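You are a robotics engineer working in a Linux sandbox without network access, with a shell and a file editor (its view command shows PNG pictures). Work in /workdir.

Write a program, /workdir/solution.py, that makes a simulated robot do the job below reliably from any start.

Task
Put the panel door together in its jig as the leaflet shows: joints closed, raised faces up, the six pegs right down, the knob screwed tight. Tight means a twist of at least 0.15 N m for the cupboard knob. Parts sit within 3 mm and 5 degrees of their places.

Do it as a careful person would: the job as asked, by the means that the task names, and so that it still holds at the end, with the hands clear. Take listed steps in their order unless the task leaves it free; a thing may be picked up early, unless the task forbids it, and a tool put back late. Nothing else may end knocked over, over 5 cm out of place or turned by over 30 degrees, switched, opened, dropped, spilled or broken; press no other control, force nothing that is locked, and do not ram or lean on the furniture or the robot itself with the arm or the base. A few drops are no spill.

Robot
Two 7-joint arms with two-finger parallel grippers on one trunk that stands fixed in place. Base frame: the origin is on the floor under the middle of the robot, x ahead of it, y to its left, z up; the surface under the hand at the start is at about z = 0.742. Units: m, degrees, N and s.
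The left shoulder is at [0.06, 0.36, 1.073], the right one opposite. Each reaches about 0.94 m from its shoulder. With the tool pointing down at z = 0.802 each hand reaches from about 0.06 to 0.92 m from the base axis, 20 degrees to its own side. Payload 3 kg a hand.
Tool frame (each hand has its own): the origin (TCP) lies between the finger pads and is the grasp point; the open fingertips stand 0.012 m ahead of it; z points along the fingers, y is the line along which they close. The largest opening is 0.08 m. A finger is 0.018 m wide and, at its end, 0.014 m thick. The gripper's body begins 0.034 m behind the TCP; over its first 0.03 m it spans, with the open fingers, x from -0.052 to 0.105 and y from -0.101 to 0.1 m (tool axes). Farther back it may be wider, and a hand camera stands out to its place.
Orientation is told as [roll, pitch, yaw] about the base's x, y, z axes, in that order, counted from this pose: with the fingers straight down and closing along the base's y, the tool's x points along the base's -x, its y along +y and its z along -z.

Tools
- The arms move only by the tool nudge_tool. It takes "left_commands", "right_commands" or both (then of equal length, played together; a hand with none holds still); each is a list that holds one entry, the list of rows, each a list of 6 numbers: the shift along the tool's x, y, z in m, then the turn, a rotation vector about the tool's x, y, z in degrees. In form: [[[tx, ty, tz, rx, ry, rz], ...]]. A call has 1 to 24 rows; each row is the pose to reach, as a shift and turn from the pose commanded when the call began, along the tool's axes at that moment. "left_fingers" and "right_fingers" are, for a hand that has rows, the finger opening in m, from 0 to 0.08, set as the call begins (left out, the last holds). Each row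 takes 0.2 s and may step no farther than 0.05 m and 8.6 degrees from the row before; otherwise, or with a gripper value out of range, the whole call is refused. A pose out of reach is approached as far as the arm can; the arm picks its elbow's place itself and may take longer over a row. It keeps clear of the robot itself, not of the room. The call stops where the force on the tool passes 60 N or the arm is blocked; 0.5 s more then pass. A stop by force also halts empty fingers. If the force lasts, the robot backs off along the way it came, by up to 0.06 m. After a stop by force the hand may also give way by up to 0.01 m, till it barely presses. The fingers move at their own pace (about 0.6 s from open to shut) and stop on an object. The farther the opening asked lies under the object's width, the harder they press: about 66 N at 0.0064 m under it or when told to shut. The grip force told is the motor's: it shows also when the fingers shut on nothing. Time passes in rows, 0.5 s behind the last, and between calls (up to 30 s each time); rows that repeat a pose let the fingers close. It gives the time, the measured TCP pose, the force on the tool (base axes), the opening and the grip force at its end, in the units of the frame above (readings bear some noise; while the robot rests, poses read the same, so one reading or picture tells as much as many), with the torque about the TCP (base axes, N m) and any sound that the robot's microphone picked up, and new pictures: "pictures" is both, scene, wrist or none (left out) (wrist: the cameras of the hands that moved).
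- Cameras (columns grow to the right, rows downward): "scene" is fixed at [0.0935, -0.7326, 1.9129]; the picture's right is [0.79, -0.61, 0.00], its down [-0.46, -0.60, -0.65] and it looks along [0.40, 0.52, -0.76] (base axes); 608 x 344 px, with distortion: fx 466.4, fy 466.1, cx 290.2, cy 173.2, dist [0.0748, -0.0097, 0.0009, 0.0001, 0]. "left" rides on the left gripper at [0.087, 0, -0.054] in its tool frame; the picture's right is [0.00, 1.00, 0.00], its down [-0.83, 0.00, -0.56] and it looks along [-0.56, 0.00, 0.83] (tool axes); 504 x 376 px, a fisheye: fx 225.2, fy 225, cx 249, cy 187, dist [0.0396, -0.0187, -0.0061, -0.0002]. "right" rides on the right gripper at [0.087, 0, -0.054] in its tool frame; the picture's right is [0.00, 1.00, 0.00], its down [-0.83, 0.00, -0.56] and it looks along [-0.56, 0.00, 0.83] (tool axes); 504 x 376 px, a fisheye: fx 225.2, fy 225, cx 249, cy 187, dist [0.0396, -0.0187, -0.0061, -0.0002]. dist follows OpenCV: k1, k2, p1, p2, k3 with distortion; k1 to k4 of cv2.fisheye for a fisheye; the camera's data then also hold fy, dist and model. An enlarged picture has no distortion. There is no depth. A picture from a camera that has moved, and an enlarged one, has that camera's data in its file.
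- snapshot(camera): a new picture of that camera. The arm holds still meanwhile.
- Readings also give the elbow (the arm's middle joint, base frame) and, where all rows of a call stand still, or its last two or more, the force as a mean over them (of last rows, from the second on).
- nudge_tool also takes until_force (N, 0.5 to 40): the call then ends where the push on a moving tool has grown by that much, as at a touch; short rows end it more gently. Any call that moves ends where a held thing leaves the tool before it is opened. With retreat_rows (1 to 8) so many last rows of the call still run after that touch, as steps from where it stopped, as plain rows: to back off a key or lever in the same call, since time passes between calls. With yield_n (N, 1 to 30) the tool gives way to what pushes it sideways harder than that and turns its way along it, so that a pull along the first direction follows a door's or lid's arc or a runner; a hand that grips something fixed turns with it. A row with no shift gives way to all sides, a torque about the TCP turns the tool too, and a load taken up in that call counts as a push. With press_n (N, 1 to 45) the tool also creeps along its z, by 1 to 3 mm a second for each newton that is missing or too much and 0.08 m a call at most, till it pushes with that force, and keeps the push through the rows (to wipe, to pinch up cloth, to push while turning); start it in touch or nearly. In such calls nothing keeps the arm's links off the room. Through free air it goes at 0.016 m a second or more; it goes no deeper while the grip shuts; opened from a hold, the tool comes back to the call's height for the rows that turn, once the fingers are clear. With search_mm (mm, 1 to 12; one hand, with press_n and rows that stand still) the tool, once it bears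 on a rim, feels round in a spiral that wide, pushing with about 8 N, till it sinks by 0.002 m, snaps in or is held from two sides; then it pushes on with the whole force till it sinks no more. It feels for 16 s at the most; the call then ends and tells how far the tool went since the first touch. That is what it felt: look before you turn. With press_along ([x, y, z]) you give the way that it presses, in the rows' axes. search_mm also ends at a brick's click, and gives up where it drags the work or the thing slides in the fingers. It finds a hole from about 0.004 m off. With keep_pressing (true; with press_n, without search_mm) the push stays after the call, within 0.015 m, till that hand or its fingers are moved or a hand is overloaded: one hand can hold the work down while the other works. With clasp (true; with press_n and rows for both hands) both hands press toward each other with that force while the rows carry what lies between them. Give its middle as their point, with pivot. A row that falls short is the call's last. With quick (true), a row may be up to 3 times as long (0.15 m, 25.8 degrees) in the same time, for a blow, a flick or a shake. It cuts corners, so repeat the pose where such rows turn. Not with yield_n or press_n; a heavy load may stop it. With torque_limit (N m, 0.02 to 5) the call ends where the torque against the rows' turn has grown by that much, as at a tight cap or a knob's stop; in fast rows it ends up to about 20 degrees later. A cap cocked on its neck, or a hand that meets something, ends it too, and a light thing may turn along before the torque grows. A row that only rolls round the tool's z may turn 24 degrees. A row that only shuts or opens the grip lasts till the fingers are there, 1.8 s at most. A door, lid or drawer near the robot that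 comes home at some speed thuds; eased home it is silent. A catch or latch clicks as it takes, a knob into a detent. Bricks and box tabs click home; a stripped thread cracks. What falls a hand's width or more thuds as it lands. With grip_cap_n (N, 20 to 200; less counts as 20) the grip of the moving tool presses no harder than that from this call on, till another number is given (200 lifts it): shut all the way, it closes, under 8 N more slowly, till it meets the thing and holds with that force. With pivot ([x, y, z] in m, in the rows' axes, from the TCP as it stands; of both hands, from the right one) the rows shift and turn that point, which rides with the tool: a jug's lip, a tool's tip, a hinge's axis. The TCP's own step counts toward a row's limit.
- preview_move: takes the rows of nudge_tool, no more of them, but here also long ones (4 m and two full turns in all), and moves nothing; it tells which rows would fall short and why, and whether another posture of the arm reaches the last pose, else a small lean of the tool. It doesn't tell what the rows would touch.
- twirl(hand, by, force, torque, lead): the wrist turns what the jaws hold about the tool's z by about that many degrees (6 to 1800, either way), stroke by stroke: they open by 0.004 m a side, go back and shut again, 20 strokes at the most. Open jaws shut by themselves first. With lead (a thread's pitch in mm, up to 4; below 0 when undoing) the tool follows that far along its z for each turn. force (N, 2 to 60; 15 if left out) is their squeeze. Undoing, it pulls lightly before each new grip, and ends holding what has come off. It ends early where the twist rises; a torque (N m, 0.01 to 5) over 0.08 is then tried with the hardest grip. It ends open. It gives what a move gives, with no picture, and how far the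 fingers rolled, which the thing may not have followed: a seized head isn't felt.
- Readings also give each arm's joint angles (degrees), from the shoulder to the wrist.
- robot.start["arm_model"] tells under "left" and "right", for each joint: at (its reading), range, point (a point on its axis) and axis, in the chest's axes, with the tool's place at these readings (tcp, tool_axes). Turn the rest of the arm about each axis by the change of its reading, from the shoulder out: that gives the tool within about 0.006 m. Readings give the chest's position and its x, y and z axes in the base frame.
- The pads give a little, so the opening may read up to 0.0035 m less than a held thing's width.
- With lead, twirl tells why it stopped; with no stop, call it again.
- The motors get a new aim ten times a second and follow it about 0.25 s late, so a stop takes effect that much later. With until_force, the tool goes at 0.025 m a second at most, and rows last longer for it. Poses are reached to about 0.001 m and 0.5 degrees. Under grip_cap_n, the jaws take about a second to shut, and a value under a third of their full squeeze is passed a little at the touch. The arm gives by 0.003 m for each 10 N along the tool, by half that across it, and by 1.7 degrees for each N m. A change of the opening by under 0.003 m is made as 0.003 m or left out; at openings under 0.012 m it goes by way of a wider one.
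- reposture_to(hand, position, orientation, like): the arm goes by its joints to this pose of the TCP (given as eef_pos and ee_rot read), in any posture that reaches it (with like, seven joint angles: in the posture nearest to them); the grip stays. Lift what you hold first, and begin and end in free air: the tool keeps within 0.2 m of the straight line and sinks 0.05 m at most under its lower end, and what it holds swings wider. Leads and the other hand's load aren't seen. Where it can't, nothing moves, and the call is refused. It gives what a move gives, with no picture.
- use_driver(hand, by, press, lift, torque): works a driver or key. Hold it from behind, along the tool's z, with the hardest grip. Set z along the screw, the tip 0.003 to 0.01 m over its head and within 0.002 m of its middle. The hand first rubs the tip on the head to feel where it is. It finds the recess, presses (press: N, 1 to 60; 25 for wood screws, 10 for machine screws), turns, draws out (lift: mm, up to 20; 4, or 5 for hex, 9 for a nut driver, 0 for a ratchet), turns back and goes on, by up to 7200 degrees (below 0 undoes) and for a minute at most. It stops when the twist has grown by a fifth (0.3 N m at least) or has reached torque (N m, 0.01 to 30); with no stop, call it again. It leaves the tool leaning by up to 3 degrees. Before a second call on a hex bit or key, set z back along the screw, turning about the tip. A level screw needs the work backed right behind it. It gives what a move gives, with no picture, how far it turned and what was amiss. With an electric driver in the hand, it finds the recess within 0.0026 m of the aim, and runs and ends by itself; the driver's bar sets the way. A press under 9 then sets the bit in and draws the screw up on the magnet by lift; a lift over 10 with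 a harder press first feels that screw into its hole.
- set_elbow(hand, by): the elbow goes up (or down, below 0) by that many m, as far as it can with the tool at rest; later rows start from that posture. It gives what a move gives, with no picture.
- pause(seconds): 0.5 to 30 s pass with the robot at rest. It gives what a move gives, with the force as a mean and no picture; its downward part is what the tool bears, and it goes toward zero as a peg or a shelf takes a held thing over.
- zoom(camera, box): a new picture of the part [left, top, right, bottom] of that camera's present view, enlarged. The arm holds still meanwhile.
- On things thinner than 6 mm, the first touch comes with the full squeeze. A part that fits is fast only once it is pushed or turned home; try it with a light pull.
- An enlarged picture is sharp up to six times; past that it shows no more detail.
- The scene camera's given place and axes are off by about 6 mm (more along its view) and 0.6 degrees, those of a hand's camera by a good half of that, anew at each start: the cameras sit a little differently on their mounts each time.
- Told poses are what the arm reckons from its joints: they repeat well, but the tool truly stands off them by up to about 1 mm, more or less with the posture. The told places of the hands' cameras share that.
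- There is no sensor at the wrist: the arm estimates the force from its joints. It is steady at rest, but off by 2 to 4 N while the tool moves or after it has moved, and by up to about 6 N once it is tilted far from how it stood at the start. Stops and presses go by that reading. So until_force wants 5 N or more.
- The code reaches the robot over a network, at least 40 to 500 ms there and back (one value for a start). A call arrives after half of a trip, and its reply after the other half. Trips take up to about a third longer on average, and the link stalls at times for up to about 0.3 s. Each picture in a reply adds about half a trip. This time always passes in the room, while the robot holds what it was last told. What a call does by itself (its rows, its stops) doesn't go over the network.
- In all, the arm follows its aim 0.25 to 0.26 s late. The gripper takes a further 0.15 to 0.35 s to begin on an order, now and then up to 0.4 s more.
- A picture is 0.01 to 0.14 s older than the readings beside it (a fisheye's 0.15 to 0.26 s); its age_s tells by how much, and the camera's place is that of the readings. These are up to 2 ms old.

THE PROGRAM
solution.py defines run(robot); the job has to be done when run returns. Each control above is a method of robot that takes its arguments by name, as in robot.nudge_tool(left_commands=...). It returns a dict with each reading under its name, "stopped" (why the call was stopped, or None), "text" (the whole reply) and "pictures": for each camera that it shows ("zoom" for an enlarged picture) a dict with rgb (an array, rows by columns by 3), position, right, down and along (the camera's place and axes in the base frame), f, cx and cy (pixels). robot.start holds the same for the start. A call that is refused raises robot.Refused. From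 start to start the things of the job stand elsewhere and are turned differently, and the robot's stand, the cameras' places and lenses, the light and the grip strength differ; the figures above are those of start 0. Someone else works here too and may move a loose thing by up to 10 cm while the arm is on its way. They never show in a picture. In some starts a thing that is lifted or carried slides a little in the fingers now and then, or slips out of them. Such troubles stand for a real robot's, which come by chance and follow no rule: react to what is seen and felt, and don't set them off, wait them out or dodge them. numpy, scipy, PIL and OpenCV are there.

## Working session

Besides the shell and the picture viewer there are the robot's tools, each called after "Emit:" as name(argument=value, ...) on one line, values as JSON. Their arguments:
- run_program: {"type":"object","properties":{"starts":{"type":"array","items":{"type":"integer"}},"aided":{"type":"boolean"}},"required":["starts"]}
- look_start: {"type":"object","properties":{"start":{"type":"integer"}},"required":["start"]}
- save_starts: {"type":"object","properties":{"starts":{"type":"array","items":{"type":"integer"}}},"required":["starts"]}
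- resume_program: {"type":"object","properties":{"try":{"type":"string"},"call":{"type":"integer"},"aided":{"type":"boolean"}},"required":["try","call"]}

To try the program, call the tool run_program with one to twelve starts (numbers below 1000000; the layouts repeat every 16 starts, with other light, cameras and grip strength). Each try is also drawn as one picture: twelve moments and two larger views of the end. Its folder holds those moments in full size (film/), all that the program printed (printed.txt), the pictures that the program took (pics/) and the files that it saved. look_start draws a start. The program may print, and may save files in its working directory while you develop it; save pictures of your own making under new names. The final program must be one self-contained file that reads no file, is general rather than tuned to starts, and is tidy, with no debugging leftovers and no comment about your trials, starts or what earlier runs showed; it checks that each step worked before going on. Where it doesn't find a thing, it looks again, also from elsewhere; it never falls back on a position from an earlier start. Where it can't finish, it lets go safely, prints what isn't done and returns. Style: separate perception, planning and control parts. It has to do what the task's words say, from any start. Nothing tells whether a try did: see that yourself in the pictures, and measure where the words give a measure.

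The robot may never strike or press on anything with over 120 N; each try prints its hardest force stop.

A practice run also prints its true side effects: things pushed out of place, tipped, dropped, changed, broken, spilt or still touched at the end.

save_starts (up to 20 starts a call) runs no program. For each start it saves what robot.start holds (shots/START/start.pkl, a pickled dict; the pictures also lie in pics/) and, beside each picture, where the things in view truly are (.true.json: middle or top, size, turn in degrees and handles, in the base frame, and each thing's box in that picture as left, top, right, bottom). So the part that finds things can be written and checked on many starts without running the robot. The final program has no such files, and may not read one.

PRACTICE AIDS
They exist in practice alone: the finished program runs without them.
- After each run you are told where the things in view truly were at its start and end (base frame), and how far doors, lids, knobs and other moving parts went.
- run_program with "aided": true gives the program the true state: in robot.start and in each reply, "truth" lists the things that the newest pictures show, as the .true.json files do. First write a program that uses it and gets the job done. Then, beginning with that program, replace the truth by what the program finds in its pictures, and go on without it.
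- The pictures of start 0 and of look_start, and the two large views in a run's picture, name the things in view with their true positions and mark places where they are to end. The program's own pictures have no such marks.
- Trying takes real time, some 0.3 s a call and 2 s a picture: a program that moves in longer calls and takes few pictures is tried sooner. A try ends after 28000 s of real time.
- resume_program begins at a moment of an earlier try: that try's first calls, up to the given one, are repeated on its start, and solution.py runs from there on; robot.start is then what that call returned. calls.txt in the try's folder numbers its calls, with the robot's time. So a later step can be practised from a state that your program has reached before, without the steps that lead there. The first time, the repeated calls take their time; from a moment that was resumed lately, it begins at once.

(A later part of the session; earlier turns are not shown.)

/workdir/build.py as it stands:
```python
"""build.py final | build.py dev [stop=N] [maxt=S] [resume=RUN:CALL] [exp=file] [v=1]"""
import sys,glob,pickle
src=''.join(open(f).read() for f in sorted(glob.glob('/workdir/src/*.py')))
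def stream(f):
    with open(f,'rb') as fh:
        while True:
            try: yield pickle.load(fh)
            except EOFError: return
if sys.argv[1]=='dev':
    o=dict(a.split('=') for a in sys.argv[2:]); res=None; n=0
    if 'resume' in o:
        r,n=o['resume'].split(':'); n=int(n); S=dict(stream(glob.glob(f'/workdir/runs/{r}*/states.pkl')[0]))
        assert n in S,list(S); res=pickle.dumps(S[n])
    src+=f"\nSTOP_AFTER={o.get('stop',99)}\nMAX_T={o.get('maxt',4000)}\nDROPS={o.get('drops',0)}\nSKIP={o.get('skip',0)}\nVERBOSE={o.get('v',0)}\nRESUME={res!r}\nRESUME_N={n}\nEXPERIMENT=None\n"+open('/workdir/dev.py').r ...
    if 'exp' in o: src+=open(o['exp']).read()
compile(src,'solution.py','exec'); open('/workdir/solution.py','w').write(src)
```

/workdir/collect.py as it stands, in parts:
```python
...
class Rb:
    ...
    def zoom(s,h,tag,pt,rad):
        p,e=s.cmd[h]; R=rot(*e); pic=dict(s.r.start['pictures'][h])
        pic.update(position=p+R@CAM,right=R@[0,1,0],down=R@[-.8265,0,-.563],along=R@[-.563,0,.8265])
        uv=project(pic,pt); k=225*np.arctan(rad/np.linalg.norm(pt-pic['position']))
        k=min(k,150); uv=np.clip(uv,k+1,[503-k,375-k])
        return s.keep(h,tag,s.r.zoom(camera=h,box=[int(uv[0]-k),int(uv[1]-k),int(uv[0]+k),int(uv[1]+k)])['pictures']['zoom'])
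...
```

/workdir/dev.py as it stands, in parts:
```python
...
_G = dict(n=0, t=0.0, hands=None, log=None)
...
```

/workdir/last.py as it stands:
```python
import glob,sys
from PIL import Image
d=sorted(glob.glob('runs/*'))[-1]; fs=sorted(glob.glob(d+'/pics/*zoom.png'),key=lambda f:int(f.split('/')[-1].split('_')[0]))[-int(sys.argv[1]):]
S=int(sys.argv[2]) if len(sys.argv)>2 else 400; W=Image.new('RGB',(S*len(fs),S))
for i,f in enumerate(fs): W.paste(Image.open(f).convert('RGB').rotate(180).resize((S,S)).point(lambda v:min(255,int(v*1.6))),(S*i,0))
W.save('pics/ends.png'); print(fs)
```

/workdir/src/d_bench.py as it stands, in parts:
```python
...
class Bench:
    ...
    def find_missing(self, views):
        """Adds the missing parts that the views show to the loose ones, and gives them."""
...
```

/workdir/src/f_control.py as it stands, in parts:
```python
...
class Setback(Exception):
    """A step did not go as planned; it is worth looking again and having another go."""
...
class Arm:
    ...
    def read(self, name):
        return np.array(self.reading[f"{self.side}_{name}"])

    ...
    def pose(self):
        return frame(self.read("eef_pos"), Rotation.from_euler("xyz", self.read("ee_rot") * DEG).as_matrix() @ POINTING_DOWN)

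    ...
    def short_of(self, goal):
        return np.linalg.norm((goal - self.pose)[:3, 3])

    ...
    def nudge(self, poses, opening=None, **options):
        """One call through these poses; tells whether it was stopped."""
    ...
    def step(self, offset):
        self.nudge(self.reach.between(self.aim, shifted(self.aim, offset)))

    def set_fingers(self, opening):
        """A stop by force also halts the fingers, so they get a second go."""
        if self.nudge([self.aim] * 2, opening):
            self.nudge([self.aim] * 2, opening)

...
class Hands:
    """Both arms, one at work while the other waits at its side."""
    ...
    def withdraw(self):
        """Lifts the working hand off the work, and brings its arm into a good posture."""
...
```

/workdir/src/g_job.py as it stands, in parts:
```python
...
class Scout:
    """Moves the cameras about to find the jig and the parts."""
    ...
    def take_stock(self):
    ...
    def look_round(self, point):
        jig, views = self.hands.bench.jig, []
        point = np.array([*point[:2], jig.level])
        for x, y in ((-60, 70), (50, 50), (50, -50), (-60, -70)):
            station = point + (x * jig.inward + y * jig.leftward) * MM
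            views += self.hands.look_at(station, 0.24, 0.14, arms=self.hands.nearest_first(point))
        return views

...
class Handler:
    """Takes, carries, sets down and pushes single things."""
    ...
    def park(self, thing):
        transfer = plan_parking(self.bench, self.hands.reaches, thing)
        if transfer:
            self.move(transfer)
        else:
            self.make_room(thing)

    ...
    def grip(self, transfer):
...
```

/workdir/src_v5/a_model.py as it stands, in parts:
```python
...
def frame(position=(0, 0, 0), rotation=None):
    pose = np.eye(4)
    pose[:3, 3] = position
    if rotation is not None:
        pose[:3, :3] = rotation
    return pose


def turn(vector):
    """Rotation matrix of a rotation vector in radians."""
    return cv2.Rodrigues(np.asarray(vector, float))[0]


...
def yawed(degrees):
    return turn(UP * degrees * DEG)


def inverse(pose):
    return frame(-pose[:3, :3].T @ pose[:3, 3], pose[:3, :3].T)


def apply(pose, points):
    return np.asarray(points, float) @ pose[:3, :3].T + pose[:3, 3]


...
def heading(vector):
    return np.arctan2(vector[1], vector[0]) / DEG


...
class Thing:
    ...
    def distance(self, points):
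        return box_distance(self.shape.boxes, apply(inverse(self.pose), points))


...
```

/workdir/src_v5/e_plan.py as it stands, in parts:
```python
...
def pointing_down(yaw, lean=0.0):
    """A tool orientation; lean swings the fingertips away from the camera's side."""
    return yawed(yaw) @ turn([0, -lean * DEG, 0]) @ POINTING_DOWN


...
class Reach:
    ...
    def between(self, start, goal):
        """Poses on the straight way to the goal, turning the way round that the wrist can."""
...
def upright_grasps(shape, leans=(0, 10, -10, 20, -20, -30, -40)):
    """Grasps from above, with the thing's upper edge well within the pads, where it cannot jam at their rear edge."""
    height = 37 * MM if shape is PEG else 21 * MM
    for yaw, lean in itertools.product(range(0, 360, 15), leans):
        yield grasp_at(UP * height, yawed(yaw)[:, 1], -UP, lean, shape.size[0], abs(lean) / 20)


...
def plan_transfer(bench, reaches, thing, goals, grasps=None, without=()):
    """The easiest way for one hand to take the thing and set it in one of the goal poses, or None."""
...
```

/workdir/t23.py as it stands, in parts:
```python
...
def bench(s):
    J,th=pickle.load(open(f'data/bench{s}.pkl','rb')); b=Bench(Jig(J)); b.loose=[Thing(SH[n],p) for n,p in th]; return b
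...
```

View /workdir/pics/ends.png

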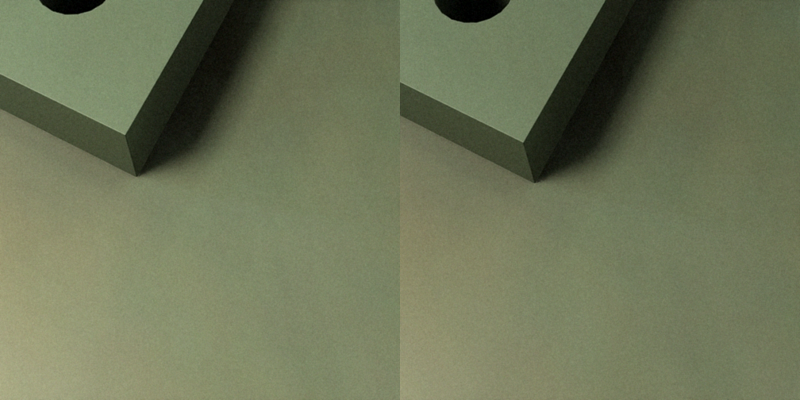

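```bash
cd /workdir && cat > solution.py <<'EOF'
def run(robot):
    r=robot.start
    print({k:r[k] for k in ('left_eef_pos','left_ee_rot','left_wrist_force','left_gripper_width','left_finger_force')}, r.get('stopped'))
    print([l for l in r['text'].split('\n') if 'sound' in l])
    robot.zoom(camera='left',box=[170,190,330,350])
EOF
for d in runs/02[2-6]*; do echo $d $(wc -l < $d/solution.py) $(wc -l < $d/calls.txt); head -c 700 $d/printed.txt; done; cat x1.py | head -50
```

```text
runs/022_start84 20 993
time_s: 639.3
left_eef_pos: [0.6016, 0.4481, 0.7944]
left_ee_rot: [-0.1, 0.3, 36.1]
left_wrist_force: [0.9, -3.1, 3.7]
left_mean force: [-2.61, -1.62, 7.47]
left_torque: [-0.12, 0.08, 0.06]
left_gripper_width: 0.0091
left_finger_force: 10.4
left_joint angles: [17.1, 31.2, -24.3, 125.2, 26.9, 28.7, 8.1]
left_elbow: [0.2879, 0.3251, 1.3041]
right_eef_pos: [0.4222, -0.6203, 1.0516]
right_ee_rot: [0.1, -0.1, -9.6]
right_wrist_force: [0.2, 0.5, 0.6]
right_mean force: [0.78, 1.19, 0.61]
right_torque: [-0.02, -0.02, -0.18]
right_gripper_width: 0.0798
right_finger_force: 0.1
right_joint angles: [2.1, -20.0, -36.0, 139.0, -13.5, 58.2, -15.5]
right_elbow: [0.0159, -0.4101, 1.3931]
left joints allow a runs/023_start84 15 575
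None [-0.09, 0.02, 2.19] [0.5991, 0.4496, 0.7892] 0.0095
-9.2:1 -9.2:1 -9.2:1 -9.2:0 -8.0:-0 -8.6:-1 -8.7:-1 -8.3:-1 -8.3:-1 -8.4:-0 -7.9:-1 -7.5:-1 -7.4:0 -7.4:-0 -6.8:-0 -6.8:-1 -6.4:-1 -6.4:-1 -5.8:-0 -5.8:-0 -5.8:-0 -5.0:0 -5.0:0 -5.0:0 -5.0:0 -5.0:-0 -3.7:-1 -3.7:-1 -3.7:-1 -3.7:-1 -3.7:-1 -2.7:-1 -2.7:-1 -2.7:-1 -2.7:-1 -2.7:-1 -1.7:-1 -1.7:-1 -1.7:-1 -1.7:-1 -1.7:-1 -0.7:-1 -0.7:-1 -0.7:-1 -0.7:-1 -0.7:-1 0.1:-1 0.2:-0 0.2:-0 0.2:-0 0.2:-1 0.2:-1 1.2:0 1.2:0 1.2:0 1.2:0 1.2:0 2.1:-0 2.1:-0 2.1:-0
runs/024_start84 17 1144
stopped in row 1 (left hand): the force on the tool passed its limit at 367 N (the readings are from after the stop); the commanded pose is now the measured one [-8.67, -3.23, 22.88] [0.6017, 0.4506, 0.8029] 0.0098
[]
runs/025_start84 27 937
[0.5994 0.45   0.789 ]
0.16 [ 0.  -0.2  0. ] [-2.59, 0.2, 4.01]  at 481 N (t
0.2 [-0.3 -0.1  2.2] [-0.5, -0.74, 4.69] 
0.22 [-0.2  0.1  2.2] [0.59, -0.36, 4.37] 
0.28 [-0.9  0.6  2.2] [-1.2, -0.51, 4.92] 
[-4.3, -3.9, -3.8, -3.7, -3.4, -3.3, -3.2, -3.1, -2.9, -2.8, -2.6, -2.3, -2.2, -2.1, -2.0, -1.9, -1.7, -1.6, -1.5, -1.2, -1.0, -0.9, -0.8, -0.7, -0.6, -0.5, -0.4, -0.3, -0.2, -0.1, 0.0, 0.1, 0.2, 0.3, 0.4, 0.5, 0.6, 0.7, 0.8, 1.1, 1.3, 1.4, 1.6, 1.7, 1.8, 1.9, 2.0, 2.2, 2.3, 2.4, 2.5, 2.7, 2.8, 2.9, 3.3, 3.4, 3.5, 3.6, 4.1, 4.2]
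runs/026_start84 37 720
second 0 [ 0.  -0.5 -0.4] 45.7 [-0.47, -0.79, 0.63] 
25 32 [ 0.  -0.3  0.1] [-13.96, -11.41, 47.66]  at 1214 N (
(array([-0.4, -0.3, -0.2, -0.1,  0. ,  0.1,  0.2,  0.3,  0.4,  0.5,  0.6,
        0.7]), array([1, 5, 3, 2, 3, 7, 4, 3, 1, 1, 2, 1]))
200 16 [0.4 0.9 2.8] [-2.88, 1.17, 6.28] 
(array([-0.8, -0.7, -0.6, -0.5, -0.3, -0.2, -0.1,  0. ,  0.1,  0.2,  2.8,
        3.5,  3.6,  4. ,  4.2,  4.3,  4.4,  4.5]), array([1, 1, 1, 4, 4, 3, 4, 1, 1, 3, 1, 1, 1, 1, 2, 5, 4, 2]))
def EXPERIMENT(r):
    hands=Hands(r); arm=hands.arm
    np.set_printoptions(precision=2)
    for p,yaw in (((0.62,0.10,0.84),0),((0.55,0.0,0.84),-90)):
        hands.go(arm.reach,frame(p,pointing_down(yaw)),0.03)
        cmd=arm.pose
        def mv(d,name,n=1,**o):
            nonlocal cmd
            d=np.array(d)*MM; loc=cmd[:3,:3].T@d
            arm.reading=r.nudge_tool(left_commands=[[[*map(float,loc),0,0,0]]*n],**o); cmd=shifted(cmd,d)
            L(name,d/MM,'err',_d(arm.pose,cmd,np.eye(3)))
        mv((0,0,0),'still'); mv((0,0,0),'still',5)
        mv((0,0,-25),'feel',until_force=9); mv((0,0,0),'still',3); mv((0,0,-5),'feel',until_force=9)
        for d in ((0,1,0),(0,.5,0),(0,-.5,0),(0,-1,0),(1,0,0),(-1,0,0)): mv(d,'plain')
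        mv((0,0,-5),'feel',until_force=9)
        mv((0,0,35),'plain'); mv((0,0,-25),'plain'); mv((0,0,-10),'plain'); mv((0,0,35),'plain')
        mv((0,0,-25),'feel',until_force=9);mv((40,0,0),'feel',until_force=9);mv((40,0,0),'feel',until_force=9)
```

Emit:
resume_program(try="038_start159", call=403)

```text
start 159: the program ran to its end; ended at 749 s after 1 calls; force stops 1, the hardest at 918 N; side effects: none; picture: runs/040_start159/film.png
truly, at the start (base frame, m): knob stile middle [0.498, 0.094, 0.765], turned -86.0 degrees; end rail middle [0.559, 0.179, 0.76], turned -4.0 degrees; lock rail middle [0.479, 0.513, 0.76], turned 162.0 degrees; end rail middle [0.633, 0.348, 0.76], turned -8.0 degrees; short raised panel middle [0.761, -0.115, 0.759], turned -86.0 degrees; short raised panel middle [0.666, -0.092, 0.759], turned -33.0 degrees; short muntin middle [0.518, -0.185, 0.76], turned -177.0 degrees; long raised panel middle [0.841, -0.267, 0.759], turned 127.0 degrees; long raised panel middle [0.681, -0.256, 0.759], turned -86.0 degrees; long muntin middle [0.606, -0.296, 0.76], turned -87.0 degrees; drawbore peg middle [0.696, 0.454, 0.772], turned -86.0 degrees; drawbore peg middle [0.699, 0.412, 0.772], turned -86.0 degrees; drawbore peg middle [0.712, 0.334, 0.77], turned 127.0 degrees; drawbore peg middle [0.746, 0.538, 0.77], turned -135.0 degrees; drawbore peg middle [0.834, 0.424, 0.743], turned 99.0 degrees; drawbore peg middle [0.744, 0.374, 0.772], turned -86.0 degrees
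truly, at the end (base frame, m): knob stile middle [0.621, 0.103, 0.765], turned -86.0 degrees; end rail middle [0.689, 0.237, 0.76], turned -86.0 degrees; lock rail middle [0.696, 0.128, 0.76], turned 94.0 degrees; end rail middle [0.706, -0.022, 0.76], turned 94.0 degrees; short raised panel middle [0.657, 0.183, 0.759], turned -86.0 degrees; short raised panel middle [0.728, 0.187, 0.759], turned 94.0 degrees; short muntin middle [0.693, 0.184, 0.76], turned -86.0 degrees; long raised panel middle [0.666, 0.048, 0.759], turned 94.0 degrees; long raised panel middle [0.737, 0.053, 0.759], turned -86.0 degrees; long muntin middle [0.701, 0.05, 0.76], turned -86.0 degrees; drawbore peg middle [0.701, 0.454, 0.772], turned -84.0 degrees; drawbore peg middle [0.705, 0.412, 0.772], turned -84.0 degrees; drawbore peg middle [0.78, -0.018, 0.77], turned 128.0 degrees; drawbore peg middle [0.733, 0.537, 0.755], turned -92.0 degrees; drawbore peg middle [0.834, 0.424, 0.743], turned 99.0 degrees; drawbore peg middle [1.108, 0.326, 0.743], turned 144.0 degrees
{'left_eef_pos': [0.8096, 0.3683, 0.8738], 'left_ee_rot': [-5.8, -13.0, 30.4], 'left_wrist_force': [0.3, -0.5, -1.6], 'left_gripper_width': 0.0, 'left_finger_force': 0.0} stopped in row 1 (left hand): the force on the tool passed its limit at 918 N (the readings are from after the stop); the commanded pose is now the measured one
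[]
```

```bash
cd /workdir && cat runs/026_start84/solution.py; cat runs/023_start84/printed.txt | tail -c 500; python last.py 1 420
```

```text
import numpy as np
from scipy.spatial.transform import Rotation as R
PD=np.diag([-1.,1,-1])
class H:
    def __init__(s,robot,side='left'):
        s.r=robot; s.s=side; s.o=robot.pause(seconds=0.5); s.aim=s.pose()
    def pose(s):
        T=np.eye(4); T[:3,3]=s.o[s.s+'_eef_pos']; T[:3,:3]=R.from_euler('xyz',s.o[s.s+'_ee_rot'],degrees=True).as_matrix()@PD; return T
    def go(s,poses,f=None,**k):
        rows=[]
        for p in poses:
            d=np.linalg.inv(s.aim)@p; rows.append([*d[:3,3],*R.from_matrix(d[:3,:3]).as_rotvec(degrees=True)])
        k[s.s+'_commands']=[np.array(rows).tolist()]
        if f is not None: k[s.s+'_fingers']=f
        s.o=s.r.nudge_tool(**k); s.aim=s.pose() if s.o['stopped'] else poses[-1]; return s.o
def sh(T,d,yaw=0):
    T=T.copy(); T[:3,3]+=np.array(d)*1e-3; T[:3,:3]=R.from_euler('z',yaw,degrees=True).as_matrix()@T[:3,:3]; return T
def run(robot):
    h=H(robot); P=h.aim.copy(); rng=np.random.default_rng(0)
    h.go([sh(P,[0,0,40])]*3,0.08)
    robot.zoom(camera='left',box=[120,220,200,300]); robot.snapshot(camera='left')
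    h.go([sh(P,[0,0,40])]*3,0.024)
    for cap,n in ((25,90),(200,40)):
      out=[]
      for i in range(n):
        dz=rng.uniform(0.05,0.3)
        h.go([sh(P,[0,0,20])]*2,0.024)
        h.go([sh(P,[0,0,dz])],until_force=9); z=(h.pose()-P)[:3,3]*1e3
        o=h.go([h.aim]*2,0.0,grip_cap_n=cap)
        if o['stopped'] or abs(o['left_mean force'][2])>3: print(cap,i,z.round(1),o['left_mean force'],(o['stopped'] or '')[68:80])
        out.append(round(z[2],1))
        if o['stopped']: break
        if cap<200:
            o=h.go([h.aim]*2,0.0,grip_cap_n=200)
            if i==0 or o['stopped'] or abs(o['left_mean force'][2])>3: print('second',i,z.round(1),o['left_finger_force'],o['left_mean force'],(o['stopped'] or '')[68:80])
        h.go([h.aim]*2,0.024)
      print(np.unique(out,return_counts=True))
09, 0.02, 2.19] [0.5991, 0.4496, 0.7892] 0.0095
-9.2:1 -9.2:1 -9.2:1 -9.2:0 -8.0:-0 -8.6:-1 -8.7:-1 -8.3:-1 -8.3:-1 -8.4:-0 -7.9:-1 -7.5:-1 -7.4:0 -7.4:-0 -6.8:-0 -6.8:-1 -6.4:-1 -6.4:-1 -5.8:-0 -5.8:-0 -5.8:-0 -5.0:0 -5.0:0 -5.0:0 -5.0:0 -5.0:-0 -3.7:-1 -3.7:-1 -3.7:-1 -3.7:-1 -3.7:-1 -2.7:-1 -2.7:-1 -2.7:-1 -2.7:-1 -2.7:-1 -1.7:-1 -1.7:-1 -1.7:-1 -1.7:-1 -1.7:-1 -0.7:-1 -0.7:-1 -0.7:-1 -0.7:-1 -0.7:-1 0.1:-1 0.2:-0 0.2:-0 0.2:-0 0.2:-1 0.2:-1 1.2:0 1.2:0 1.2:0 1.2:0 1.2:0 2.1:-0 2.1:-0 2.1:-0
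['runs/040_start159/pics/453_zoom.png']
```

```bash
cd /workdir && cat > x3.py <<'EOF'

def VARIANT(rng):
    return dict(depth=rng.uniform(-3, 11), lean=rng.choice([0, 0, 5, 15]), roll=rng.choice([0, 0, 2.5]), x=rng.uniform(-2, 2), y=rng.uniform(-.7, .7),
                yaw=rng.uniform(-4, 4), ask=rng.choice([0, 6.5]), start=rng.choice([24, 14]))
MINUTES = 40
def EXPERIMENT(r):
    import json
    t0 = _tm.time(); hands = Hands(r); scout = Scout(hands); scout.take_stock(); handler = Handler(hands, scout); bench = hands.bench
    rng = np.random.default_rng(int(bench.jig.pose[0, 3] * 1e7)); out = open('ev.txt', 'w'); total = spikes = 0
    while _tm.time() - t0 < MINUTES * 60:
        try:
            pegs = [t for t in bench.loose if t.shape is PEG and t.tilt < 9]
            held = [t for t in pegs if bench.jig.holder.distance(t.pose[None, :3, 3])[0] < 0]
            if not pegs: break
            if not held: handler.park(pegs[0]); continue
            peg = held[0]
            tr = plan_transfer(bench, hands.reaches, peg, [peg.pose], list(upright_grasps(PEG, [0])))
            if tr is None: break
            handler.grip(tr); arm = hands.arm; arm.load = None; bench.loose.append(peg)
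            top = apply(peg.pose, UP * PEG.height); yaw0 = heading(arm.pose[:3, 1]) - 90
            for i in range(120):
                w = VARIANT(rng)
                if i % 6: w['lean'] = v['lean']
                v = w
                R = pointing_down(yaw0 + v['yaw'], v['lean']) @ turn([v['roll'] * DEG, 0, 0])
                goal = frame(top - UP * v['depth'] * MM + yawed(yaw0) @ [v['x'] * MM, v['y'] * MM, 0], R)
                s0 = arm.nudge([arm.aim] + arm.reach.between(arm.aim, goal), v['start'] * MM); v['s0'] = arm.reading['stopped']
                p = arm.pose; v['rel'] = (apply(inverse(p), top) / MM).round(2).tolist()
                s = s0 or arm.nudge([arm.aim], v['ask'] * MM)
                v.update(stop=arm.reading['stopped'], jump=round(arm.short_of(p) / MM, 2), width=arm.opening / MM, F=arm.read('wrist_force').tolist(), grip=float(arm.read('finger_force')), n=_G['n'])
                print(json.dumps(v, default=float), file=out, flush=True); total += 1
                if s or not 6.8 * MM < arm.opening < 12 * MM:
                    spikes += bool(s); break
                if _tm.time() - t0 > MINUTES * 60: break
            arm.set_fingers(24 * MM)
            if s or i < 119: raise Setback('spike', peg)
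            arm.step(UP * 50 * MM)
        except Setback as e:
            try:
                hands.withdraw()
                bench.loose = [t for t in bench.loose if t.shape is not PEG]
                bench.find_missing(scout.look_round(bench.jig.holder.middle))
                bench.loose = [t for t in bench.loose if t.shape is not PEG or t.score > 0.58]
            except Setback: pass
    print('closings', total, 'spikes', spikes)
EOF
python build.py dev maxt=20000 exp=x3.py
```

```text
(no output)
```

Emit:
run_program(starts=[145,152,154,155,151,146,148,150])

```text
start 145: the program ran to its end; ended at 1698 s after 1056 calls; force stops 5, the hardest at 1065 N; side effects: none; picture: runs/041_start145/film.png
truly, at the start (base frame, m): knob stile middle [0.535, 0.133, 0.76], turned -91.0 degrees; end rail middle [0.596, 0.512, 0.755], turned 36.0 degrees; lock rail middle [0.685, 0.191, 0.755], turned -23.0 degrees; end rail middle [0.63, 0.36, 0.755], turned 89.0 degrees; short raised panel middle [0.778, -0.099, 0.754], turned -91.0 degrees; short raised panel middle [0.688, -0.097, 0.754], turned -91.0 degrees; short muntin middle [0.567, -0.224, 0.755], turned 146.0 degrees; long raised panel middle [0.835, -0.241, 0.754], turned 139.0 degrees; long raised panel middle [0.686, -0.231, 0.754], turned -91.0 degrees; long muntin middle [0.668, 0.024, 0.755], turned 17.0 degrees; drawbore peg middle [0.764, 0.474, 0.767], turned -91.0 degrees; drawbore peg middle [0.764, 0.432, 0.767], turned -91.0 degrees; drawbore peg middle [0.715, 0.406, 0.765], turned -20.0 degrees; drawbore peg middle [0.806, 0.474, 0.767], turned -91.0 degrees; drawbore peg middle [0.806, 0.432, 0.767], turned -91.0 degrees; drawbore peg middle [0.805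, 0.39, 0.767], turned -91.0 degrees
truly, at the end (base frame, m): knob stile middle [0.536, 0.13, 0.76], turned -91.0 degrees; end rail middle [0.599, 0.509, 0.755], turned 36.0 degrees; lock rail middle [0.687, 0.187, 0.755], turned -24.0 degrees; end rail middle [0.634, 0.357, 0.755], turned 88.0 degrees; short raised panel middle [0.78, -0.101, 0.754], turned -91.0 degrees; short raised panel middle [0.689, -0.1, 0.754], turned -92.0 degrees; short muntin middle [0.568, -0.227, 0.755], turned 145.0 degrees; long raised panel middle [0.835, -0.243, 0.754], turned 140.0 degrees; long raised panel middle [0.687, -0.233, 0.754], turned -92.0 degrees; long muntin middle [0.67, 0.02, 0.755], turned 17.0 degrees; drawbore peg middle [0.771, 0.469, 0.767], turned -103.0 degrees; drawbore peg middle [0.818, 0.41, 0.766], turned -94.0 degrees; drawbore peg middle [0.708, 0.419, 0.75], turned 27.0 degrees; drawbore peg middle [0.813, 0.467, 0.767], turned -125.0 degrees; drawbore peg middle [0.81, 0.427, 0.768], turned -104.0 degrees; drawbore peg middle [0.811, 0.383, 0.767], turned -103.0 degrees
closings 359 spikes 5
fitted 0 calls 1056 sim 1698 real 2522

start 152: the program ran to its end; ended at 1683 s after 1044 calls; force stops 2, the hardest at 711 N; side effects: none; picture: runs/041_start152/film.png
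truly, at the start (base frame, m): knob stile middle [0.508, 0.058, 0.773], turned -96.0 degrees; end rail middle [0.463, 0.498, 0.768], turned -25.0 degrees; lock rail middle [0.53, 0.374, 0.768], turned -87.0 degrees; end rail middle [0.641, 0.164, 0.768], turned 24.0 degrees; short raised panel middle [0.709, -0.146, 0.767], turned -87.0 degrees; short raised panel middle [0.614, -0.172, 0.767], turned -176.0 degrees; short muntin middle [0.616, 0.021, 0.768], turned 31.0 degrees; long raised panel middle [0.719, -0.303, 0.767], turned 100.0 degrees; long raised panel middle [0.635, -0.36, 0.767], turned -92.0 degrees; long muntin middle [0.498, -0.324, 0.768], turned 123.0 degrees; drawbore peg middle [0.66, 0.425, 0.78], turned -87.0 degrees; drawbore peg middle [0.662, 0.383, 0.78], turned -87.0 degrees; drawbore peg middle [0.664, 0.341, 0.78], turned -87.0 degrees; drawbore peg middle [0.693, 0.518, 0.778], turned 37.0 degrees; drawbore peg middle [0.704, 0.385, 0.78], turned -87.0 degrees; drawbore peg middle [0.706, 0.343, 0.78], turned -87.0 degrees
truly, at the end (base frame, m): knob stile middle [0.511, 0.059, 0.773], turned -96.0 degrees; end rail middle [0.465, 0.499, 0.768], turned -26.0 degrees; lock rail middle [0.533, 0.375, 0.768], turned -88.0 degrees; end rail middle [0.642, 0.164, 0.768], turned 24.0 degrees; short raised panel middle [0.711, -0.146, 0.767], turned -88.0 degrees; short raised panel middle [0.616, -0.171, 0.767], turned -177.0 degrees; short muntin middle [0.618, 0.021, 0.768], turned 31.0 degrees; long raised panel middle [0.72, -0.303, 0.767], turned 100.0 degrees; long raised panel middle [0.636, -0.359, 0.767], turned -93.0 degrees; long muntin middle [0.5, -0.323, 0.768], turned 123.0 degrees; drawbore peg middle [0.67, 0.425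, 0.78], turned -77.0 degrees; drawbore peg middle [0.687, 0.383, 0.779], turned -84.0 degrees; drawbore peg middle [0.674, 0.342, 0.781], turned -77.0 degrees; drawbore peg middle [0.693, 0.518, 0.778], turned 37.0 degrees; drawbore peg middle [0.714, 0.385, 0.781], turned -68.0 degrees; drawbore peg middle [0.716, 0.342, 0.781], turned -77.0 degrees
closings 449 spikes 2
fitted 0 calls 1044 sim 1682 real 2419

start 154: the program ran to its end; ended at 1615 s after 1104 calls; force stops 3, the hardest at 758 N; side effects: none; picture: runs/041_start154/film.png
truly, at the start (base frame, m): knob stile middle [0.483, 0.051, 0.761], turned -91.0 degrees; end rail middle [0.675, 0.486, 0.756], turned 67.0 degrees; lock rail middle [0.561, 0.294, 0.756], turned -97.0 degrees; end rail middle [0.566, 0.149, 0.756], turned -167.0 degrees; short raised panel middle [0.726, -0.181, 0.755], turned -91.0 degrees; short raised panel middle [0.647, -0.186, 0.755], turned 79.0 degrees; short muntin middle [0.556, -0.139, 0.756], turned 86.0 degrees; long raised panel middle [0.769, -0.386, 0.755], turned -121.0 degrees; long raised panel middle [0.634, -0.313, 0.755], turned -91.0 degrees; long muntin middle [0.47, -0.348, 0.756], turned 75.0 degrees; drawbore peg middle [0.713, 0.393, 0.768], turned -91.0 degrees; drawbore peg middle [0.712, 0.351, 0.768], turned -91.0 degrees; drawbore peg middle [0.701, 0.272, 0.766], turned -112.0 degrees; drawbore peg middle [0.785, 0.385, 0.766], turned 51.0 degrees; drawbore peg middle [0.754, 0.35, 0.768], turned -91.0 degrees; drawbore peg middle [0.753, 0.308, 0.768], turned -91.0 degrees
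truly, at the end (base frame, m): knob stile middle [0.493, 0.052, 0.761], turned -92.0 degrees; end rail middle [0.702, 0.496, 0.753], turned 68.0 degrees; lock rail middle [0.575, 0.293, 0.756], turned -98.0 degrees; end rail middle [0.577, 0.147, 0.756], turned -169.0 degrees; short raised panel middle [0.732, -0.186, 0.755], turned -93.0 degrees; short raised panel middle [0.653, -0.189, 0.755], turned 78.0 degrees; short muntin middle [0.565, -0.14, 0.756], turned 85.0 degrees; long raised panel middle [0.769, -0.394, 0.755], turned -122.0 degrees; long raised panel middle [0.636, -0.316, 0.755], turned -93.0 degrees; long muntin middle [0.47, -0.345, 0.756], turned 73.0 degrees; drawbore peg middle [0.75, 0.384, 0.768], turned -38.0 degrees; drawbore peg middle [0.768, 0.354, 0.767], turned -83.0 degrees; drawbore peg middle [0.712, 0.269, 0.751], turned -108.0 degrees; drawbore peg middle [0.88, 0.36, 0.739], turned 88.0 degrees; drawbore peg middle [0.789, 0.339, 0.768], turned -82.0 degrees; drawbore peg middle [0.765, 0.303, 0.767], turned -95.0 degrees
closings 421 spikes 3
fitted 0 calls 1104 sim 1614 real 2539

start 155: the program ran to its end; ended at 1613 s after 1198 calls; force stops 2, the hardest at 510 N; side effects: none; picture: runs/041_start155/film.png
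truly, at the start (base frame, m): knob stile middle [0.494, 0.107, 0.761], turned -96.0 degrees; end rail middle [0.576, 0.475, 0.756], turned 159.0 degrees; lock rail middle [0.775, 0.516, 0.756], turned -95.0 degrees; end rail middle [0.62, 0.243, 0.756], turned -155.0 degrees; short raised panel middle [0.714, -0.146, 0.755], turned -96.0 degrees; short raised panel middle [0.628, -0.055, 0.755], turned 26.0 degrees; short muntin middle [0.615, 0.04, 0.756], turned 5.0 degrees; long raised panel middle [0.763, -0.243, 0.755], turned 175.0 degrees; long raised panel middle [0.61, -0.27, 0.755], turned -96.0 degrees; long muntin middle [0.504, -0.194, 0.756], turned 171.0 degrees; drawbore peg middle [0.754, 0.426, 0.768], turned -96.0 degrees; drawbore peg middle [0.749, 0.384, 0.768], turned -96.0 degrees; drawbore peg middle [0.717, 0.239, 0.766], turned 91.0 degrees; drawbore peg middle [0.796, 0.421, 0.768], turned -96.0 degrees; drawbore peg middle [0.791, 0.38, 0.768], turned -96.0 degrees; drawbore peg middle [0.786, 0.338, 0.768], turned -96.0 degrees
truly, at the end (base frame, m): knob stile middle [0.495, 0.105, 0.761], turned -96.0 degrees; end rail middle [0.579, 0.472, 0.756], turned 159.0 degrees; lock rail middle [0.778, 0.512, 0.756], turned -95.0 degrees; end rail middle [0.622, 0.241, 0.756], turned -156.0 degrees; short raised panel middle [0.715, -0.149, 0.755], turned -97.0 degrees; short raised panel middle [0.628, -0.058, 0.755], turned 25.0 degrees; short muntin middle [0.616, 0.038, 0.756], turned 4.0 degrees; long raised panel middle [0.763, -0.246, 0.755], turned 175.0 degrees; long raised panel middle [0.61, -0.272, 0.755], turned -96.0 degrees; long muntin middle [0.504, -0.196, 0.756], turned 171.0 degrees; drawbore peg middle [0.757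, 0.422, 0.768], turned -108.0 degrees; drawbore peg middle [0.753, 0.381, 0.768], turned -100.0 degrees; drawbore peg middle [0.72, 0.235, 0.766], turned 90.0 degrees; drawbore peg middle [0.879, 0.435, 0.74], turned -118.0 degrees; drawbore peg middle [0.795, 0.375, 0.768], turned -105.0 degrees; drawbore peg middle [0.979, 0.369, 0.74], turned 3.0 degrees
closings 509 spikes 2
fitted 0 calls 1198 sim 1612 real 2463

start 151: the program ran to its end; ended at 1766 s after 1158 calls; force stops 4, the hardest at 1306 N; side effects: none; picture: runs/041_start151/film.png
truly, at the start (base frame, m): knob stile middle [0.513, -0.029, 0.76], turned -76.0 degrees; end rail middle [0.748, 0.428, 0.755], turned 60.0 degrees; lock rail middle [0.56, 0.307, 0.755], turned -91.0 degrees; end rail middle [0.559, 0.235, 0.755], turned 89.0 degrees; short raised panel middle [0.708, -0.223, 0.754], turned -91.0 degrees; short raised panel middle [0.618, -0.222, 0.754], turned -91.0 degrees; short muntin middle [0.648, 0.031, 0.755], turned -100.0 degrees; long raised panel middle [0.761, -0.364, 0.754], turned -78.0 degrees; long raised panel middle [0.629, -0.4, 0.754], turned 91.0 degrees; long muntin middle [0.479, -0.407, 0.755], turned -33.0 degrees; drawbore peg middle [0.692, 0.35, 0.767], turned -91.0 degrees; drawbore peg middle [0.692, 0.308, 0.767], turned -91.0 degrees; drawbore peg middle [0.646, 0.168, 0.765], turned 123.0 degrees; drawbore peg middle [0.734, 0.349, 0.767], turned -91.0 degrees; drawbore peg middle [0.734, 0.307, 0.767], turned -91.0 degrees; drawbore peg middle [0.756, 0.225, 0.765], turned -12.0 degrees
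truly, at the end (base frame, m): knob stile middle [0.522, -0.025, 0.76], turned -76.0 degrees; end rail middle [0.762, 0.427, 0.755], turned 60.0 degrees; lock rail middle [0.57, 0.308, 0.755], turned -90.0 degrees; end rail middle [0.567, 0.236, 0.755], turned 90.0 degrees; short raised panel middle [0.712, -0.223, 0.754], turned -91.0 degrees; short raised panel middle [0.622, -0.221, 0.754], turned -91.0 degrees; short muntin middle [0.656, 0.033, 0.755], turned -101.0 degrees; long raised panel middle [0.761, -0.365, 0.754], turned -80.0 degrees; long raised panel middle [0.632, -0.396, 0.754], turned 90.0 degrees; long muntin middle [0.479, -0.394, 0.755], turned -41.0 degrees; drawbore peg middle [0.717, 0.323, 0.766], turned 87.0 degrees; drawbore peg middle [0.643, 0.159, 0.75], turned 128.0 degrees; drawbore peg middle [0.757, 0.354, 0.767], turned -81.0 degrees; drawbore peg middle [0.744, 0.293, 0.766], turned 164.0 degrees; drawbore peg middle [0.748, 0.217, 0.75], turned -75.0 degrees; cupboard knob middle [0.457, -0.203, 0.76], turned 1.0 degrees
closings 431 spikes 4
fitted 0 calls 1158 sim 1765 real 2739

start 146: the program ran to its end; ended at 1521 s after 1155 calls; force stops 1, the hardest at 1186 N; side effects: none; picture: runs/041_start146/film.png
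truly, at the start (base frame, m): knob stile middle [0.523, 0.207, 0.77], turned -83.0 degrees; end rail middle [0.527, 0.658, 0.763], turned 58.0 degrees; lock rail middle [0.539, 0.504, 0.765], turned -90.0 degrees; end rail middle [0.635, 0.395, 0.765], turned 105.0 degrees; short raised panel middle [0.795, 0.009, 0.764], turned -83.0 degrees; short raised panel middle [0.69, 0.109, 0.764], turned 116.0 degrees; short muntin middle [0.647, 0.271, 0.765], turned -113.0 degrees; long raised panel middle [0.861, -0.081, 0.764], turned 21.0 degrees; long raised panel middle [0.721, -0.134, 0.764], turned -83.0 degrees; long muntin middle [0.694, -0.037, 0.765], turned -166.0 degrees; drawbore peg middle [0.706, 0.576, 0.777], turned -83.0 degrees; drawbore peg middle [0.71, 0.534, 0.777], turned -83.0 degrees; drawbore peg middle [0.74, 0.46, 0.775], turned -107.0 degrees; drawbore peg middle [0.737, 0.668, 0.775], turned 130.0 degrees; drawbore peg middle [0.752, 0.539, 0.777], turned -83.0 degrees; drawbore peg middle [0.757, 0.497, 0.777], turned -83.0 degrees
truly, at the end (base frame, m): knob stile middle [0.525, 0.204, 0.77], turned -84.0 degrees; end rail middle [0.532, 0.661, 0.762], turned 60.0 degrees; lock rail middle [0.543, 0.5, 0.765], turned -90.0 degrees; end rail middle [0.638, 0.39, 0.765], turned 105.0 degrees; short raised panel middle [0.796, 0.003, 0.764], turned -84.0 degrees; short raised panel middle [0.692, 0.103, 0.764], turned 115.0 degrees; short muntin middle [0.649, 0.266, 0.765], turned -113.0 degrees; long raised panel middle [0.861, -0.087, 0.764], turned 21.0 degrees; long raised panel middle [0.721, -0.14, 0.764], turned -84.0 degrees; long muntin middle [0.695, -0.042, 0.765], turned -167.0 degrees; drawbore peg middle [0.713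, 0.57, 0.777], turned -77.0 degrees; drawbore peg middle [0.818, 0.456, 0.748], turned 6.0 degrees; drawbore peg middle [0.72, 0.426, 0.759], turned -99.0 degrees; drawbore peg middle [0.723, 0.664, 0.76], turned 91.0 degrees; drawbore peg middle [0.759, 0.532, 0.777], turned -75.0 degrees; drawbore peg middle [0.763, 0.49, 0.777], turned -76.0 degrees
closings 501 spikes 1
fitted 0 calls 1155 sim 1520 real 2520

start 148: the program ran to its end; ended at 1586 s after 1206 calls; force stops 1, the hardest at 60 N; side effects: none; picture: runs/041_start148/film.png
truly, at the start (base frame, m): knob stile middle [0.405, 0.166, 0.768], turned -84.0 degrees; end rail middle [0.522, 0.603, 0.763], turned 76.0 degrees; lock rail middle [0.458, 0.402, 0.763], turned 98.0 degrees; end rail middle [0.53, 0.262, 0.763], turned 167.0 degrees; short raised panel middle [0.676, -0.034, 0.762], turned -84.0 degrees; short raised panel middle [0.609, -0.119, 0.762], turned -90.0 degrees; short muntin middle [0.491, 0.083, 0.763], turned 34.0 degrees; long raised panel middle [0.691, -0.167, 0.762], turned -84.0 degrees; long raised panel middle [0.605, -0.27, 0.76], turned -68.0 degrees; long muntin middle [0.445, -0.174, 0.763], turned -74.0 degrees; drawbore peg middle [0.59, 0.533, 0.775], turned -84.0 degrees; drawbore peg middle [0.594, 0.492, 0.775], turned -84.0 degrees; drawbore peg middle [0.595, 0.332, 0.773], turned 69.0 degrees; drawbore peg middle [0.631, 0.538, 0.775], turned -84.0 degrees; drawbore peg middle [0.636, 0.496, 0.775], turned -84.0 degrees; drawbore peg middle [0.65, 0.382, 0.773], turned -87.0 degrees
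truly, at the end (base frame, m): knob stile middle [0.405, 0.165, 0.768], turned -84.0 degrees; end rail middle [0.522, 0.602, 0.763], turned 76.0 degrees; lock rail middle [0.459, 0.401, 0.763], turned 98.0 degrees; end rail middle [0.53, 0.261, 0.763], turned 167.0 degrees; short raised panel middle [0.676, -0.034, 0.762], turned -84.0 degrees; short raised panel middle [0.609, -0.12, 0.762], turned -90.0 degrees; short muntin middle [0.491, 0.082, 0.763], turned 34.0 degrees; long raised panel middle [0.691, -0.167, 0.762], turned -84.0 degrees; long raised panel middle [0.605, -0.277, 0.759], turned -69.0 degrees; long muntin middle [0.445, -0.175, 0.763], turned -74.0 degrees; drawbore peg middle [0.589, 0.533, 0.775], turned -74.0 degrees; drawbore peg middle [0.594, 0.491, 0.775], turned -75.0 degrees; drawbore peg middle [0.595, 0.331, 0.773], turned 69.0 degrees; drawbore peg middle [0.631, 0.537, 0.775], turned -81.0 degrees; drawbore peg middle [0.636, 0.495, 0.775], turned -102.0 degrees; drawbore peg middle [0.65, 0.382, 0.773], turned -87.0 degrees
closings 524 spikes 1
fitted 0 calls 1206 sim 1586 real 2420

start 150: the program ran to its end; ended at 1461 s after 931 calls; force stops 4, the hardest at 799 N; side effects: door knob on the floor; picture: runs/041_start150/film.png
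truly, at the start (base frame, m): knob stile middle [0.385, 0.073, 0.758], turned 95.0 degrees; end rail middle [0.478, 0.559, 0.753], turned -83.0 degrees; lock rail middle [0.476, 0.483, 0.753], turned 88.0 degrees; end rail middle [0.429, 0.366, 0.753], turned -91.0 degrees; short raised panel middle [0.643, -0.092, 0.752], turned -87.0 degrees; short raised panel middle [0.542, -0.099, 0.752], turned -114.0 degrees; short muntin middle [0.521, 0.039, 0.753], turned 80.0 degrees; long raised panel middle [0.698, -0.212, 0.752], turned 23.0 degrees; long raised panel middle [0.543, -0.279, 0.752], turned -107.0 degrees; long muntin middle [0.424, -0.238, 0.753], turned -87.0 degrees; drawbore peg middle [0.593, 0.479, 0.765], turned -87.0 degrees; drawbore peg middle [0.595, 0.437, 0.765], turned -87.0 degrees; drawbore peg middle [0.578, 0.372, 0.763], turned -91.0 degrees; drawbore peg middle [0.614, 0.581, 0.751], turned -99.0 degrees; drawbore peg middle [0.637, 0.439, 0.765], turned -87.0 degrees; drawbore peg middle [0.639, 0.397, 0.765], turned -87.0 degrees
truly, at the end (base frame, m): knob stile middle [0.389, 0.077, 0.758], turned 95.0 degrees; end rail middle [0.488, 0.561, 0.753], turned -83.0 degrees; lock rail middle [0.485, 0.485, 0.753], turned 87.0 degrees; end rail middle [0.438, 0.369, 0.753], turned -91.0 degrees; short raised panel middle [0.646, -0.092, 0.752], turned -88.0 degrees; short raised panel middle [0.545, -0.097, 0.752], turned -115.0 degrees; short muntin middle [0.526, 0.041, 0.753], turned 79.0 degrees; long raised panel middle [0.7, -0.212, 0.752], turned 22.0 degrees; long raised panel middle [0.543, -0.277, 0.752], turned -108.0 degrees; long muntin middle [0.425, -0.235, 0.753], turned -89.0 degrees; drawbore peg middle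 [0.594, 0.482, 0.764], turned -86.0 degrees; drawbore peg middle [0.588, 0.439, 0.761], turned -79.0 degrees; drawbore peg middle [0.563, 0.372, 0.748], turned -91.0 degrees; drawbore peg middle [0.637, 0.48, 0.779], turned -97.0 degrees; drawbore peg middle [0.651, 0.441, 0.765], turned -87.0 degrees; drawbore peg middle [0.656, 0.406, 0.764], turned -107.0 degrees
closings 353 spikes 4
fitted 0 calls 931 sim 1460 real 2569
```

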